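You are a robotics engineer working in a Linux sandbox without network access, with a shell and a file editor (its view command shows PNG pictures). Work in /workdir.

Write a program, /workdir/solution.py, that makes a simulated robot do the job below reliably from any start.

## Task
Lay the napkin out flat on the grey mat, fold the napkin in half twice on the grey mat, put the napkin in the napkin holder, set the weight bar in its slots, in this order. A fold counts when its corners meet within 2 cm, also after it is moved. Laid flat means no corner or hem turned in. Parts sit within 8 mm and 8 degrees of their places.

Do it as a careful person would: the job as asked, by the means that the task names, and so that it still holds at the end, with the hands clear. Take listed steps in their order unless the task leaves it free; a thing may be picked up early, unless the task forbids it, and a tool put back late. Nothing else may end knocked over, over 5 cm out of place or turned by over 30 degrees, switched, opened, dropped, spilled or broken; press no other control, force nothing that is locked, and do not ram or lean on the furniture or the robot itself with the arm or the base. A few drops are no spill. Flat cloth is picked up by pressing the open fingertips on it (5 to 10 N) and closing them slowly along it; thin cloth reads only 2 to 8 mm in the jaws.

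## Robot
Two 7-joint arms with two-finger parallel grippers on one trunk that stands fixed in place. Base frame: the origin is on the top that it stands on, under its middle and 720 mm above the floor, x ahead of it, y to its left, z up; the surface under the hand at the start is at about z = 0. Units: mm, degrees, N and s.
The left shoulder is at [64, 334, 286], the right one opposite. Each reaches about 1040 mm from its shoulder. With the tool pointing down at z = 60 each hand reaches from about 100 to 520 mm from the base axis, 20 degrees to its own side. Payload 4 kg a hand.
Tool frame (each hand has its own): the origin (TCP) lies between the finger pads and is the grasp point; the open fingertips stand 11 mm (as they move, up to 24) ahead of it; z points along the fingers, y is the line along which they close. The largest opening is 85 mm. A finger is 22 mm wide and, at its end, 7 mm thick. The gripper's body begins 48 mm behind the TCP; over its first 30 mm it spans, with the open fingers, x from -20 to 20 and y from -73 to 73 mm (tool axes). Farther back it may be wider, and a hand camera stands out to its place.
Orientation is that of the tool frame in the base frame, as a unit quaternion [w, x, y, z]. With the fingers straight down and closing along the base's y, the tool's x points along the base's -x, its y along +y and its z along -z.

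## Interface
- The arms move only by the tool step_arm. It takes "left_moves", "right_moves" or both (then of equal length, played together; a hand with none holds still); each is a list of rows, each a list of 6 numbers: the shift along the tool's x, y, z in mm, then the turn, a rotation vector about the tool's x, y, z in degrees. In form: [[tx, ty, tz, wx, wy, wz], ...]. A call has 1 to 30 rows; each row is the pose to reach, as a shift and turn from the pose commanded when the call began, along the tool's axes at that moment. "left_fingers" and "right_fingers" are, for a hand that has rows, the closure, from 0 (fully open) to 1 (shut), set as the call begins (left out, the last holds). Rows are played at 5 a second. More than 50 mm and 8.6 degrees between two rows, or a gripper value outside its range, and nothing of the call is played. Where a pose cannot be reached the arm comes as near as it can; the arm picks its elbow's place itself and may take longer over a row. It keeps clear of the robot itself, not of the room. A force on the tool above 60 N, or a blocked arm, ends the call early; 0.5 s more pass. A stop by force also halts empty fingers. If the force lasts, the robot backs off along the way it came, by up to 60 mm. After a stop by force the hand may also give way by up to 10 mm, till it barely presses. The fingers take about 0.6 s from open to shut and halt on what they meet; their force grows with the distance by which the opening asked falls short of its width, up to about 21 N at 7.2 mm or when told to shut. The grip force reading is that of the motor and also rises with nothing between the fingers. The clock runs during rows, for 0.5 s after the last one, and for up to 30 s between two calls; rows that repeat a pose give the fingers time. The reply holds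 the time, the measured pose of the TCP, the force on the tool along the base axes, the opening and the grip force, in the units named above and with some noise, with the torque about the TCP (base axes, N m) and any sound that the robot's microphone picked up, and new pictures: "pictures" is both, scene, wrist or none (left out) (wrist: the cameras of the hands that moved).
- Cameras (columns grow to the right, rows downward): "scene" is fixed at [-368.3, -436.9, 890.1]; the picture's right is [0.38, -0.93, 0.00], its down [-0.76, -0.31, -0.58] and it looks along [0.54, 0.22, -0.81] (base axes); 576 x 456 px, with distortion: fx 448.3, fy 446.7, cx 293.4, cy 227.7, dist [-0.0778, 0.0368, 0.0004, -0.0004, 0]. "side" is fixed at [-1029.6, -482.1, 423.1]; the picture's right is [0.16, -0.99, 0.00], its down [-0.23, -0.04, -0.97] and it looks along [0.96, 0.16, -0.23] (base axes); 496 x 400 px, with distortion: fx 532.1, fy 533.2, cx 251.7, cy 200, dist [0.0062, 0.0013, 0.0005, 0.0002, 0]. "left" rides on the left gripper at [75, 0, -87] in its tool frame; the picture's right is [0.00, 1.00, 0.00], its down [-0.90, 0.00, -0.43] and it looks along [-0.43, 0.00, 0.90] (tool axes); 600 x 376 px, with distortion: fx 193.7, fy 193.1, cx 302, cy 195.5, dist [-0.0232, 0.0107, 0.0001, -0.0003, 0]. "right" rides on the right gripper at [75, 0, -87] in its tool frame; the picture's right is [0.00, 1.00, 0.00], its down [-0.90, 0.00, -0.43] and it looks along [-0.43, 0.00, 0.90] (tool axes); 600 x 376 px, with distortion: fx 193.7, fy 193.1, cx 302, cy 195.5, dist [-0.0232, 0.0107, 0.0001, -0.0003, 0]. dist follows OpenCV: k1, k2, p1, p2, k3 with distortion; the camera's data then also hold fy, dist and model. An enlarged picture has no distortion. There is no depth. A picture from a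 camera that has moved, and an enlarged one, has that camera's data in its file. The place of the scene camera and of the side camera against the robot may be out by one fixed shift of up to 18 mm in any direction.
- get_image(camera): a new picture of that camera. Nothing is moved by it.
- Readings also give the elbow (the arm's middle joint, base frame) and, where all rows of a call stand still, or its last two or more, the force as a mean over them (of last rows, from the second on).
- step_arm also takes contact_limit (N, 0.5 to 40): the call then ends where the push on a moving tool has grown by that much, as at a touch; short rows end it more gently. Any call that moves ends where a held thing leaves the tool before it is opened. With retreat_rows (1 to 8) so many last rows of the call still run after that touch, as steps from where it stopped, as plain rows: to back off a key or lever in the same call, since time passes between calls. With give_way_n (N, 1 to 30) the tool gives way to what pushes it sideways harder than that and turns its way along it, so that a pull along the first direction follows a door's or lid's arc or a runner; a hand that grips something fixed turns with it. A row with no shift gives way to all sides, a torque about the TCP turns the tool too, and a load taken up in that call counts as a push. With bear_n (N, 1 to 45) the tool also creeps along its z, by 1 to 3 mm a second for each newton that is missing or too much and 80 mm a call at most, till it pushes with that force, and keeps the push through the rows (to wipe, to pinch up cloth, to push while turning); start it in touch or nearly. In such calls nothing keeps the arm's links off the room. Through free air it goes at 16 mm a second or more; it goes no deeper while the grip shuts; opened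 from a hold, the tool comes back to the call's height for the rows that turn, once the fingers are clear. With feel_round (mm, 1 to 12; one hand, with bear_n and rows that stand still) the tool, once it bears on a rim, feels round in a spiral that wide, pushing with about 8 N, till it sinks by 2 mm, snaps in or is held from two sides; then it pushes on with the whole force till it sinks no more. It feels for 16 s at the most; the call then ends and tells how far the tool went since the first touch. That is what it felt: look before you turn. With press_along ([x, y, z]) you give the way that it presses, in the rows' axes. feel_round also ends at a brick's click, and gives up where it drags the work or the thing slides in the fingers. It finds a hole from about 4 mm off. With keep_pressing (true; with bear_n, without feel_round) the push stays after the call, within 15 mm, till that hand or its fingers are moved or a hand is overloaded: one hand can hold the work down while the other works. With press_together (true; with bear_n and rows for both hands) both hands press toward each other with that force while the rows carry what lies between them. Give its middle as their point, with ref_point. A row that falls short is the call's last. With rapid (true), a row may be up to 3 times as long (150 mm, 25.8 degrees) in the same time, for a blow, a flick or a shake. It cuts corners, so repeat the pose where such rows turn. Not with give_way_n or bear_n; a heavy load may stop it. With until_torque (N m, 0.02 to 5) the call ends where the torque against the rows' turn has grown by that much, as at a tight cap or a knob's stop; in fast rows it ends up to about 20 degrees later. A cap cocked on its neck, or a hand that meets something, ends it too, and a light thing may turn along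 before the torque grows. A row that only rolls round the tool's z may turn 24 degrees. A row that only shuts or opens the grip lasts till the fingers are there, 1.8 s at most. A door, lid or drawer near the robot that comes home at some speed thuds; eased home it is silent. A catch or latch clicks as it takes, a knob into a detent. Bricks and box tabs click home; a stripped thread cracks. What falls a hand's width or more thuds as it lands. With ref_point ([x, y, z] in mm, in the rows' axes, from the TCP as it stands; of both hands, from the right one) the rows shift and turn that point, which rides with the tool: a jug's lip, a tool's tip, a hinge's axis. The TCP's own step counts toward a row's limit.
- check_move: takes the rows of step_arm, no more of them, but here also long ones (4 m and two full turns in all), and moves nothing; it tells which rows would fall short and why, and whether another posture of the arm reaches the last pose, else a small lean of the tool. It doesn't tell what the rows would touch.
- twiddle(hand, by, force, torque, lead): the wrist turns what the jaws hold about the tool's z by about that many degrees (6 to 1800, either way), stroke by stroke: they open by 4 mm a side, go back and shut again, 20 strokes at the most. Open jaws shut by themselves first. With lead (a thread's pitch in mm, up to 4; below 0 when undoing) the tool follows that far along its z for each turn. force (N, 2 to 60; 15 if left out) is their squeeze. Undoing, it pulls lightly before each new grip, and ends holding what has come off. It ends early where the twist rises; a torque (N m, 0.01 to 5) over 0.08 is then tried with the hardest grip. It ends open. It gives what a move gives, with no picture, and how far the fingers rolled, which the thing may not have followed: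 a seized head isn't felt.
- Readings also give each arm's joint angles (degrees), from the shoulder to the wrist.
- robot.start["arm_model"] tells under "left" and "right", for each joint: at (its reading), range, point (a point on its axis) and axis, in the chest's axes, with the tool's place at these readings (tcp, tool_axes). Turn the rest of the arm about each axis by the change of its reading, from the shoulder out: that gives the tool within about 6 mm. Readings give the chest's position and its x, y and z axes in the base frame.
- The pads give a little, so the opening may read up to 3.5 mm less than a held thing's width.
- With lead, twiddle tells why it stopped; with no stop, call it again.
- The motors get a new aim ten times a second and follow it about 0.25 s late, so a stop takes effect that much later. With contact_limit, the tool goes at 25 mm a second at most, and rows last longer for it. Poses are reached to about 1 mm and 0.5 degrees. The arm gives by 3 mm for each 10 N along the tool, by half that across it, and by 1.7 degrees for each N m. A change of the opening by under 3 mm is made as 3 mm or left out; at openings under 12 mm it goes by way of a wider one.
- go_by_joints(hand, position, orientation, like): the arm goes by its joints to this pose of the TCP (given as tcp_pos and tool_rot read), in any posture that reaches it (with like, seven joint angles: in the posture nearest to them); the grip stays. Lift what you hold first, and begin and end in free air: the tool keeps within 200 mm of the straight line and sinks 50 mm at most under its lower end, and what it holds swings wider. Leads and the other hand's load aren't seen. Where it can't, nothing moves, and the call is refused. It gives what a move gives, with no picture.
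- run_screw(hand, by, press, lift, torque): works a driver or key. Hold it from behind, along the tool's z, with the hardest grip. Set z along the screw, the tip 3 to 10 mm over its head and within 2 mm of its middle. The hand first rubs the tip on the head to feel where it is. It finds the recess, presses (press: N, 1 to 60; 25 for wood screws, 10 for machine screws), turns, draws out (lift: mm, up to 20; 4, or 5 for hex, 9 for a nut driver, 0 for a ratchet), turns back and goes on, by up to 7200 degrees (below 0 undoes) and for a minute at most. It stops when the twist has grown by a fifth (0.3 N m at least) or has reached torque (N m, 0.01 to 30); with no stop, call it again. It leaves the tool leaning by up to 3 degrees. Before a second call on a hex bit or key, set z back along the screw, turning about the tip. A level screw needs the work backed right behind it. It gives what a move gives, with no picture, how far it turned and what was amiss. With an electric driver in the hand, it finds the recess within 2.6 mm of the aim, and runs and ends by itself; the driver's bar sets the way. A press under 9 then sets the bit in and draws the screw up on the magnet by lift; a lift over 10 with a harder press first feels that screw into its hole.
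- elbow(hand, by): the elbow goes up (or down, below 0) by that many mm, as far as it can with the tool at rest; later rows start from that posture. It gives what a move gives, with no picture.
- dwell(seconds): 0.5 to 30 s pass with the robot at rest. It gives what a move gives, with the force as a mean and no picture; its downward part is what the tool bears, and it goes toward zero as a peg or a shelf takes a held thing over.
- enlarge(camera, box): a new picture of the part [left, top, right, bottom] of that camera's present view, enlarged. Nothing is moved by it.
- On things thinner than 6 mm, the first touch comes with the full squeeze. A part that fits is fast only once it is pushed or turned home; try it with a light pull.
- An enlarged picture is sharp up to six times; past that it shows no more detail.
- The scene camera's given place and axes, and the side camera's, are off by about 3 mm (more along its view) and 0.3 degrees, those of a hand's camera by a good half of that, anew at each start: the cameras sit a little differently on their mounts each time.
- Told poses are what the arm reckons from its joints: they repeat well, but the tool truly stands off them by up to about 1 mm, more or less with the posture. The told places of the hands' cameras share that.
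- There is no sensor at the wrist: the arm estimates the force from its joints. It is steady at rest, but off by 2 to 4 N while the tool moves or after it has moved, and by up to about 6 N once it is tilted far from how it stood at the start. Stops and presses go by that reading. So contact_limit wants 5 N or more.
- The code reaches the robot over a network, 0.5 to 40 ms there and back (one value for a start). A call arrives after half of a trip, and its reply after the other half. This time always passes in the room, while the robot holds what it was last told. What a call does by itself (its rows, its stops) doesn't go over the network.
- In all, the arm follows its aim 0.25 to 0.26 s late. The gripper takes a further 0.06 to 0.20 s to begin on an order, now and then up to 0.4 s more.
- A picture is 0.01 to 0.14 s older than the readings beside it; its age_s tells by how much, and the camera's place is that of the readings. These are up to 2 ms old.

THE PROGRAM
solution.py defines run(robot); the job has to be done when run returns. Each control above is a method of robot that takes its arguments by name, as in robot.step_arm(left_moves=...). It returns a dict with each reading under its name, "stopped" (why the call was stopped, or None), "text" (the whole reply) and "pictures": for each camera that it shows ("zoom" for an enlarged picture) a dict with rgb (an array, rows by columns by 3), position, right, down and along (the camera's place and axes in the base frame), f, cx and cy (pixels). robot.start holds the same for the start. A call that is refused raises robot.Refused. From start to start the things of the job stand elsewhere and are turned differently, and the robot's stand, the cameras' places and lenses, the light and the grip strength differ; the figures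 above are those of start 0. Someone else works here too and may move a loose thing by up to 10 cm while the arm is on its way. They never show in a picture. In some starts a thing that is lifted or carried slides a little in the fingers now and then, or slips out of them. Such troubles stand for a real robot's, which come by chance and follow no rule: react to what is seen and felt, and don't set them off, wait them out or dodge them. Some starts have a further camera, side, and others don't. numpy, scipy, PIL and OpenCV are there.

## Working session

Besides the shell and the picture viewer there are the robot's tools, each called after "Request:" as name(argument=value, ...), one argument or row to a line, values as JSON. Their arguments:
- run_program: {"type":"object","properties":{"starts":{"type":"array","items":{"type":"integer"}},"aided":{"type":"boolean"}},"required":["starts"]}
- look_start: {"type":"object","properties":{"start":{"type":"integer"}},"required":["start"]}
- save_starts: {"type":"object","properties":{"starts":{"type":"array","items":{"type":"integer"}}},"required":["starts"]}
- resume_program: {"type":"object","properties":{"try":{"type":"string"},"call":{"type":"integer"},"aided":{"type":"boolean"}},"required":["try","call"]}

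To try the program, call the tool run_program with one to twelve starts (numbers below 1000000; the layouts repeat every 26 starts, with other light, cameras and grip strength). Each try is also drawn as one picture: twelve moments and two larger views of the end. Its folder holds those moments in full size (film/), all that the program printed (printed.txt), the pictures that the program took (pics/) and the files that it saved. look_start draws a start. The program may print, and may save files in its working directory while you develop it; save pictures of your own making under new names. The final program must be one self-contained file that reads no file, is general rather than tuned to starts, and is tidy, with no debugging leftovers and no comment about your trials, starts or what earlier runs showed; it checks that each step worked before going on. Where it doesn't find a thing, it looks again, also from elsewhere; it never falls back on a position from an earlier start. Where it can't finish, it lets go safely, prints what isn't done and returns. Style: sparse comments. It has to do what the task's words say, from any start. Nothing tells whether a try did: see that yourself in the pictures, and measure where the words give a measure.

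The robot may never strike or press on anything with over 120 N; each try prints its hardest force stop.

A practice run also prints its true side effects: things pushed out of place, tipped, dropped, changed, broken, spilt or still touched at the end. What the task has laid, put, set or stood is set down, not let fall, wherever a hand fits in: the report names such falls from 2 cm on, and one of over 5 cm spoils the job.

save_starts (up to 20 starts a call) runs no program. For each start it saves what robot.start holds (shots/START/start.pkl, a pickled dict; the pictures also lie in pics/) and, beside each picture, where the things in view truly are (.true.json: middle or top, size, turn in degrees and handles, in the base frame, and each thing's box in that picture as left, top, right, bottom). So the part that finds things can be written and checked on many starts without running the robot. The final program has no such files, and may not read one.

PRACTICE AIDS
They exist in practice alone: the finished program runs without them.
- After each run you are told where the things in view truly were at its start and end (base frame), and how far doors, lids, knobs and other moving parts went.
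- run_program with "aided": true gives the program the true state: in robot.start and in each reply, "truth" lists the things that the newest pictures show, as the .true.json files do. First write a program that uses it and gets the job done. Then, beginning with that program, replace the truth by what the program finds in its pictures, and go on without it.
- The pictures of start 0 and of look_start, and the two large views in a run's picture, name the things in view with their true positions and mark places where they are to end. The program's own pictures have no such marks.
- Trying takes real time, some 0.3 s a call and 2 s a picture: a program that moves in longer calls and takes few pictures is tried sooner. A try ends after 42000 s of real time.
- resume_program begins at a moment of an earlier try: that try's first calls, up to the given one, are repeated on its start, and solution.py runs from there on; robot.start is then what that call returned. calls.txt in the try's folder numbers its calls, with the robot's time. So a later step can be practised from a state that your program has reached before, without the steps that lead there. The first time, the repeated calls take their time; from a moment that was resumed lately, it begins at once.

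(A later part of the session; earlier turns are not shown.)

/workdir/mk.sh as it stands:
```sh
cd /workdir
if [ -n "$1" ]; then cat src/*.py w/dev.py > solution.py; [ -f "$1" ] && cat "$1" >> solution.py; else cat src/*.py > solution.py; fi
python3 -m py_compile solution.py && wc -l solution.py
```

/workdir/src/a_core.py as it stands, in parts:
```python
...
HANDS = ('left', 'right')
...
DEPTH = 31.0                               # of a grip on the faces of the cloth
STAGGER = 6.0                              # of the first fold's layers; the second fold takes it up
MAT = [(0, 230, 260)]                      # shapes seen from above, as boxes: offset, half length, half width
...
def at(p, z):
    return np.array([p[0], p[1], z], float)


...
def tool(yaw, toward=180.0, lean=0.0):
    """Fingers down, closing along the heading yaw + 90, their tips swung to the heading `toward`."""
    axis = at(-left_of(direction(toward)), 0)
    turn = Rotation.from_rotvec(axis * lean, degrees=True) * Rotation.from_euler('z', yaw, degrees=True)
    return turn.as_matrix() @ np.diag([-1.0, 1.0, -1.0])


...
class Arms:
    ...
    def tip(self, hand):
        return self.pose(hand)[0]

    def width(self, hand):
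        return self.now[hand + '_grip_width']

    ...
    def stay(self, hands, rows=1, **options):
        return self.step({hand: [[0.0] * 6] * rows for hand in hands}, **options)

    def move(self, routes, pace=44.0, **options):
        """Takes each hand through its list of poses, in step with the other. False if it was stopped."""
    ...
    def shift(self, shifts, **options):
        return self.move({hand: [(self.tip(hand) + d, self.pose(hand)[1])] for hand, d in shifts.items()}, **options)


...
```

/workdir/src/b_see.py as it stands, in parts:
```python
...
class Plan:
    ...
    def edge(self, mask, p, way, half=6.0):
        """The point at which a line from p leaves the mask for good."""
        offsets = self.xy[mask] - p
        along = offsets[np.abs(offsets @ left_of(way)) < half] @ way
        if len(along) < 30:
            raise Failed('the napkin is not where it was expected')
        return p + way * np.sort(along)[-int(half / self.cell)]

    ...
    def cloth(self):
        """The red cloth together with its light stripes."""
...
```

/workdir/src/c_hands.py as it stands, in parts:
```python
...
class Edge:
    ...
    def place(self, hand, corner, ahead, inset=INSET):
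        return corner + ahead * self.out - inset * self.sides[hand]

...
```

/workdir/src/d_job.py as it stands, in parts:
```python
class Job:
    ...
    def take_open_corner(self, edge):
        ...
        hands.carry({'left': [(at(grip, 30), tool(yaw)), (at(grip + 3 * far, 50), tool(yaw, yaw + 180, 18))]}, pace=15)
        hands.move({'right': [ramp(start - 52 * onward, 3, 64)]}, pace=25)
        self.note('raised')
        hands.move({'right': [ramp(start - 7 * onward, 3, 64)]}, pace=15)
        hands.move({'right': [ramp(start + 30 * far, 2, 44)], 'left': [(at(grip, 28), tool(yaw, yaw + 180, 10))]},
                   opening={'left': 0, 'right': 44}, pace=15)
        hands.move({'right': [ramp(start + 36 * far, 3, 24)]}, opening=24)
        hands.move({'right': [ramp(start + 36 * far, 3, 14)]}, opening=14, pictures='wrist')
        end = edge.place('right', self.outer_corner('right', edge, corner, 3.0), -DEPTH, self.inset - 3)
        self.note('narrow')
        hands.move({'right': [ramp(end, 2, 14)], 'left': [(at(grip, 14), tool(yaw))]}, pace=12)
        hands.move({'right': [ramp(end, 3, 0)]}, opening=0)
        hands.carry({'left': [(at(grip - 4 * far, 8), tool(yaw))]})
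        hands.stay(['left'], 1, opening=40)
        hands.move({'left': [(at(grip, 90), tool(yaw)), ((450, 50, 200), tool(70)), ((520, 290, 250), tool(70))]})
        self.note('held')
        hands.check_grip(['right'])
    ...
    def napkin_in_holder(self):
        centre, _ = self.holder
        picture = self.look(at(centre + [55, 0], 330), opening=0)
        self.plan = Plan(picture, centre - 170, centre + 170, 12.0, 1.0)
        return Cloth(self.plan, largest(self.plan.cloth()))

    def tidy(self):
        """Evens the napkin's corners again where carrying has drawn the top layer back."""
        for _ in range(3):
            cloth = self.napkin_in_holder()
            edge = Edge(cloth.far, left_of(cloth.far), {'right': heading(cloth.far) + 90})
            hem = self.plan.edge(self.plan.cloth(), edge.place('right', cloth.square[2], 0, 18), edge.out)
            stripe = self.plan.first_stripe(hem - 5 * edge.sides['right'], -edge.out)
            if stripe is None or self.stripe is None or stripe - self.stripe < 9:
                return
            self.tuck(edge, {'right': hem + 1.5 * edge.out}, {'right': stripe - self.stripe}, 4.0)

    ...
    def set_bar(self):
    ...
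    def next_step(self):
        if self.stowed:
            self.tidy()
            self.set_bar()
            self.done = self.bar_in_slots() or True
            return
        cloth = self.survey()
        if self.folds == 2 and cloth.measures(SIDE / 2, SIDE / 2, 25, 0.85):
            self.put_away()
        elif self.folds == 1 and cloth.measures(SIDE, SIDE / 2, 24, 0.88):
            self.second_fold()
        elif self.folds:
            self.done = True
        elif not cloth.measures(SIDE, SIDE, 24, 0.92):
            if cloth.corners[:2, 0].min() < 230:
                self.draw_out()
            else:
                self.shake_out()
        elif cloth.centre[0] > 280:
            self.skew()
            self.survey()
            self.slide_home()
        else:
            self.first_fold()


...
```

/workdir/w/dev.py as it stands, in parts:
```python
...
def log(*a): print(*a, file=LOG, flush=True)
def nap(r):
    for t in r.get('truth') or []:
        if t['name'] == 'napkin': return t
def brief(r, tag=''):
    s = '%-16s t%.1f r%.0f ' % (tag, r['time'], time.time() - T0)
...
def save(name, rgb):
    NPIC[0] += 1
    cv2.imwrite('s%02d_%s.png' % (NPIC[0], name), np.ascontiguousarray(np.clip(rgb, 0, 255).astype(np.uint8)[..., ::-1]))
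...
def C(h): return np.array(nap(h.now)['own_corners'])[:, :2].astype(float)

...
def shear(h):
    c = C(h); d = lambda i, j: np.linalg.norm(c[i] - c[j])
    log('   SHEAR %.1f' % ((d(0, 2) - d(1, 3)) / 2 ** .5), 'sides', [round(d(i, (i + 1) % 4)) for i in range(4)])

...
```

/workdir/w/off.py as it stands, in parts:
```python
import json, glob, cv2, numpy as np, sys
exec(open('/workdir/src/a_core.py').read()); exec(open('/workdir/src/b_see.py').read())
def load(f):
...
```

```bash
cd /workdir && sed -n 160,250p src/d_job.py
```

```text
        """Stretches one diagonal, so that the first fold falls with its upper layer a little to the left."""
        hands, corners = self.hands, self.cloth.square
        excess = np.linalg.norm(corners[0] - corners[2]) - np.linalg.norm(corners[1] - corners[3])
        way = unit(corners[3] - corners[1])
        post, start = corners[1] + 22 * way, corners[3] - 22 * way
        pin = post, reachable('right', post, 0, free=True)
        hands.drag({'left': (start, tool(45)), 'right': pin},
                   {'left': (start + np.clip(20 + 0.64 * excess, 0, 30) * way, tool(45)), 'right': pin}, pace=4)

    def first_fold(self):
        """Hangs the napkin by its far corners, lays the near half down turned over and the far half on top of it."""
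        hands, cloth = self.hands, self.cloth
        self.stripe = self.plan.first_stripe(cloth.square[1:3].mean(0), left_of(cloth.far))
        span = self.take_corners(Edge(cloth.far, left_of(cloth.far), dict.fromkeys(HANDS, heading(cloth.far) + 90)),
                                 {'left': cloth.square[3], 'right': cloth.square[2]})
        half = np.clip(span + 3, SIDE, SIDE + 5) / 2
        edge = Edge(direction(0), direction(90), dict.fromkeys(HANDS, 90))
        hem = np.array([self.mat[0] + MAT[0][1] - 12, -107])
        corners = {hand: hem + side * half for hand, side in edge.sides.items()}
        hands.carry(edge.route(corners, (-8, 170, 0), (-8, 300, 0), (27, 372, 0)), pace=35)
        hands.carry(edge.route(corners, (2, 337, 0), (-58, 312, 0), (-148, 232, 12), (-238, 140, 24)), pace=28)
        hands.carry(edge.route(corners, (-178, 150, 12), (-118, 110, 0)), pace=28, pictures='wrist')
        for station, options in (((-78, 62, 0), {'pictures': 'wrist'}), (({'left': -37, 'right': -27}, 39, 0), {})):
            corners = {hand: hands.corner(hand, p, edge.out + edge.sides[hand], 5.0)[0] for hand, p in corners.items()}
            middle = (corners['left'][1] + corners['right'][1]) / 2 + STAGGER
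            aims = {hand: np.array([p[0], middle]) + half * edge.sides[hand] for hand, p in corners.items()}
            hands.carry(edge.route(aims, station), pace=22, **options)
        hands.stay(HANDS, 1, opening=50)
        self.folds = 1
        hands.move({hand: [(at(p, 50), R)] for hand, (p, R) in edge.goals(aims, -22, 10).items()})
        hands.stay(HANDS, 1, opening=0)
        hands.press(edge.goals(aims, -22, 10), 0, 6.0, 2.0)
        hands.rise(HANDS)
        self.check_hems(edge, corners)

    def check_hems(self, edge, corners):
        pass

    def second_fold(self):
        """Turns the right half of the strip over onto the left half, keeping it taut so that the fold forms in the middle."""
        hands = self.hands
        near_left, near_right, far_right, far_left = self.cloth.square
        onward = unit(far_left + near_left - far_right - near_right)
        far, yaw = -left_of(onward), heading(onward)
        yaws = {'left': yaw - 90, 'right': yaw + 90}
        self.take_open_corner(Edge(-onward, left_of(onward), yaws))
        edge = Edge(onward, left_of(onward), yaws)

        def route(hinge, *stations):
            """A station is the angle through which the half has turned, and how far the hand leans."""
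            reach = SIDE / 2 - DEPTH - self.loop
            return {'right': [(at(hinge - reach * direction(angle)[0] * onward, reach * direction(angle)[1]), tool(yaw + 90, yaw + 180, lean))
                              for angle, lean in stations]}
        hinge = hands.tip('right')[:2] + (SIDE / 2 - DEPTH) * onward
        hands.carry(route(hinge, (15, -45), (35, -25), (60, -10), (85, 5)), pace=28)
        hands.raise_elbows()
        hands.carry(route(hinge, (105, 10)), pace=28, pictures='wrist')
        self.note('over')
        corner = self.outer_corner('right', edge, far_left - 12 * onward)
        hinge = edge.place('right', corner, -SIDE / 2, self.inset)
        hands.carry(route(hinge, (130, 20), (150, 30), (165, 35), (176, 35)), pace=22)
        self.note('placed')
        hands.stay(['right'], 1, opening=24)
        hands.move({'right': [(at(edge.place('right', corner, ahead, self.inset), z), tool(yaw + 90, yaw + 180, lean))
                              for ahead, z, lean in ((12, 12, 25), (17, 80, 0))]}, pace=15)
        self.folds = 2
        self.note('released')

    # Putting away

    def put_away(self):
        """Takes the napkin by the middle of its last fold and trails it over the holder's rim."""
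        hands, cloth, bite, opening = self.hands, self.cloth, 22, 31
        self.find_holder()
        centre, yaw = self.holder
        inward = left_of(cloth.far)
        R = tool(heading(inward) + 90)
        hands.move({'right': [((380, -400, 200), tool(90))]})
        hands.hover({'right': (cloth.centre - 80 * inward, R)}, opening, 110)
        plan = Plan(hands.now['pictures']['right'], cloth.centre - 170, cloth.centre + 170, 10.0, 1.0)
        grip = plan.edge(largest(plan.cloth()), cloth.centre, -inward, 10) + (bite - opening / 2) * inward
        hands.pinch({'right': (grip, tool(heading(inward) + 90, heading(inward), 3))}, opening)
        hands.carry({'right': [(at(grip - 10 * inward, 50), R), (at(grip - 70 * inward, 90), R)]}, pace=25)

        def route(*stations):
            places = [centre + x * direction(yaw) + y * left_of(direction(yaw)) for x, y, _, _ in stations]
            return {'right': [(at(p, z), reachable('right', p, yaw + turn)) for p, (_, _, z, turn) in zip(places, stations)]}
        hands.carry(route((260, 180, 90, 180), (280, 70, 90, 165), (270, -20, 90, 130)), pace=35)
        hands.carry(route((200, -34, 90, 95), (110, -26, 90, 86), (30, -10, 80, 87), (-30, -2, 52, 87), (-81, 0, 27, 87)), pace=28)
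        hands.stay(['right'], 1, opening=44)
        self.stowed = True
```

View /workdir/runs/147_start4/film.png

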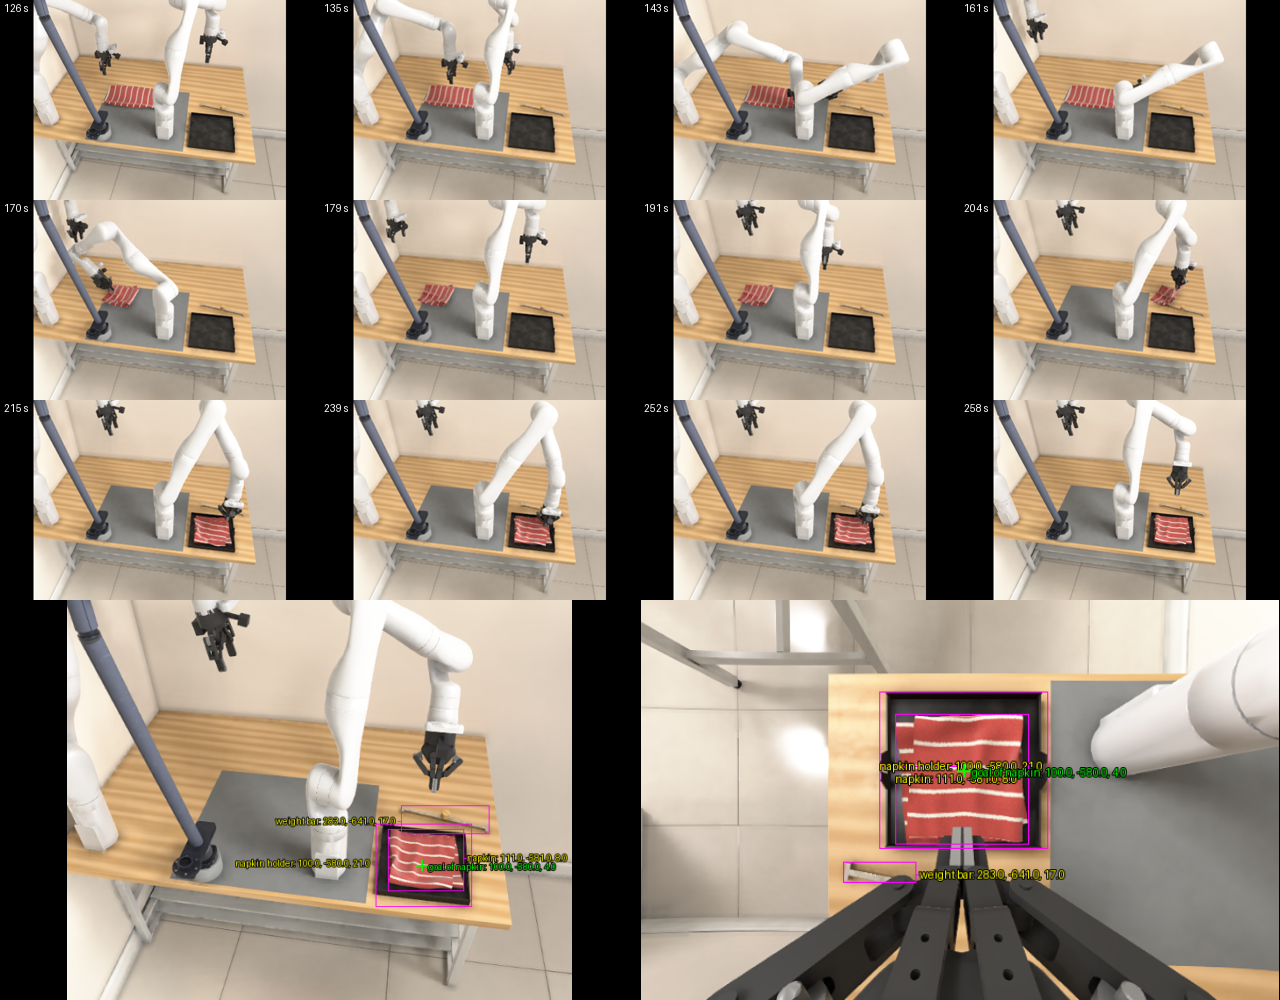

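```bash
cd /workdir
python3 - <<'E'
import re
s=open('src/d_job.py').read()
s=s.replace("self.inset - 3","GRIP - 3").replace("self.inset","GRIP").replace("self.loop","LOOP")
s=s.replace("""        hands.stay(['right'], 1, opening=24)
        hands.move({'right': [(at(edge.place('right', corner, ahead, GRIP), z), tool(yaw + 90, yaw + 180, lean))
                              for ahead, z, lean in ((12, 12, 25), (17, 80, 0))]}, pace=15)
""","""        hands.shift({'right': (0, 0, 7)}, opening=24)
        hands.move({'right': [(at(edge.place('right', corner, ahead, GRIP), z), tool(yaw + 90, yaw + 180, lean))
                              for ahead, z, lean in ((12, 17, 25), (17, 80, 0))]}, pace=15)
""")
s=s.replace("{'left': -37, 'right': -27}","{'left': -38, 'right': -25}")
s=s.replace("""            self.tidy()
            self.set_bar()""","""            self.napkin_in_holder()
            self.set_bar()""")
open('src/d_job.py','w').write(s)
s=open('src/a_core.py').read()
s=s.replace("STAGGER = 6.0","GRIP = 70.0                                # from the corner, for the second fold\nLOOP = 2.0                                 # cloth that the second fold's bend takes up\nSTAGGER = 6.0")
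open('src/a_core.py','w').write(s)
s=open('src/c_hands.py').read()
s=re.sub(r"    def gather\(.*?\n\n","",s,flags=re.S,count=1)
open('src/c_hands.py','w').write(s)
s=open('w/dev.py').read()
s=s.replace("""        if t['name'] == 'napkin': return t
""","""        if t['name'] == 'napkin': return dict(t, own_corners=[t['own_corners'][i] for i in ORDER])
ORDER = [0, 1, 2, 3]
""")
s+='''
_ff = Job.first_fold
def ff_(self):
    self.hands.stay(['left'], pictures='wrist') if self.robot.start.get('truth') and not nap(self.hands.now) else 0
    if nap(self.hands.now):
        c = C(self.hands); ORDER[:] = [ORDER[np.argmin(np.linalg.norm(c - p, axis=1))] for p in self.cloth.square]
        log('   ORDER', ORDER); shear(self.hands)
    _ff(self)
Job.first_fold = ff_
def check_hems(self, edge, corners): pass
Job.check_hems = check_hems
def note(self, tag):
    if tag not in NOTES or not self.robot.start.get('truth'): return
    h = self.hands; h.stay(HANDS, pictures='wrist'); t = nap(h.now)
    if t:
        c = np.array(t['own_corners'], float); f = lambda v: str(np.round(v).astype(int).tolist()).replace(' ', '')
        log('  S %-8s' % tag, 'c1-tip', f(c[1] - h.tip('right')), 'c2-c1', f(c[2] - c[1]), 'c1-c0', f(c[1] - c[0]), 'c3-c0', f(c[3] - c[0]), 'w', h.width('left'), h.width('right'))
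    save(tag, h.now['pictures']['right']['rgb'])
NOTES = ('held', 'over')
Job.note = note
'''
open('w/dev.py','w').write(s)
E
cat > w/sm.py <<'E'
import sys,re,glob,json,numpy as np
f=lambda v:str(np.round(v).astype(int).tolist()).replace(' ','')
for d in sorted(glob.glob('runs/%s_start*'%sys.argv[1]),key=lambda s:int(s.split('start')[1])):
    try: L=open(d+'/log.txt').read().split('\n')
    except Exception: print(d,'no log'); continue
    out=[];tray=False
    for l in L:
        if 'TRAY' in l: tray=True
        m=re.search(r'TRUE folds (\d).*?top ([\d.]+) mid (\[.*?\]).*spread ([\d.]+) (\[.*)',l)
        if m:
            c=np.array(json.loads(m[5]),float)
            if m[1]=='1': out.append('F1 R%s L%s'%(f(c[2]-c[1]),f(c[3]-c[0])))
            if m[1]=='2': out.append(('TR' if tray else 'F2')+' %s s%.0f'%(f(c[1:]-c[0]),float(m[4]))+(' @'+f(json.loads(m[3])[:2]) if tray else ''))
            if m[1]=='0': out.append('.')
            tray=False
        m=re.search(r'  S held +c1-tip (\S+) c2-c1 (\S+) c1-c0 \S+ c3-c0 (\S+) w \S+ (\S+)',l)
        if m: out.append('H %s %s w%s'%(m[1],m[2],m[4]))
        if 'LETGO' in l: out.append('!'+l[9:45])
        if '  X ' in l: out.append(l[4:])
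    print(d.split('start')[1]+':',' '.join(out))
E
sh mk.sh dev
```

```text
1075 solution.py
```

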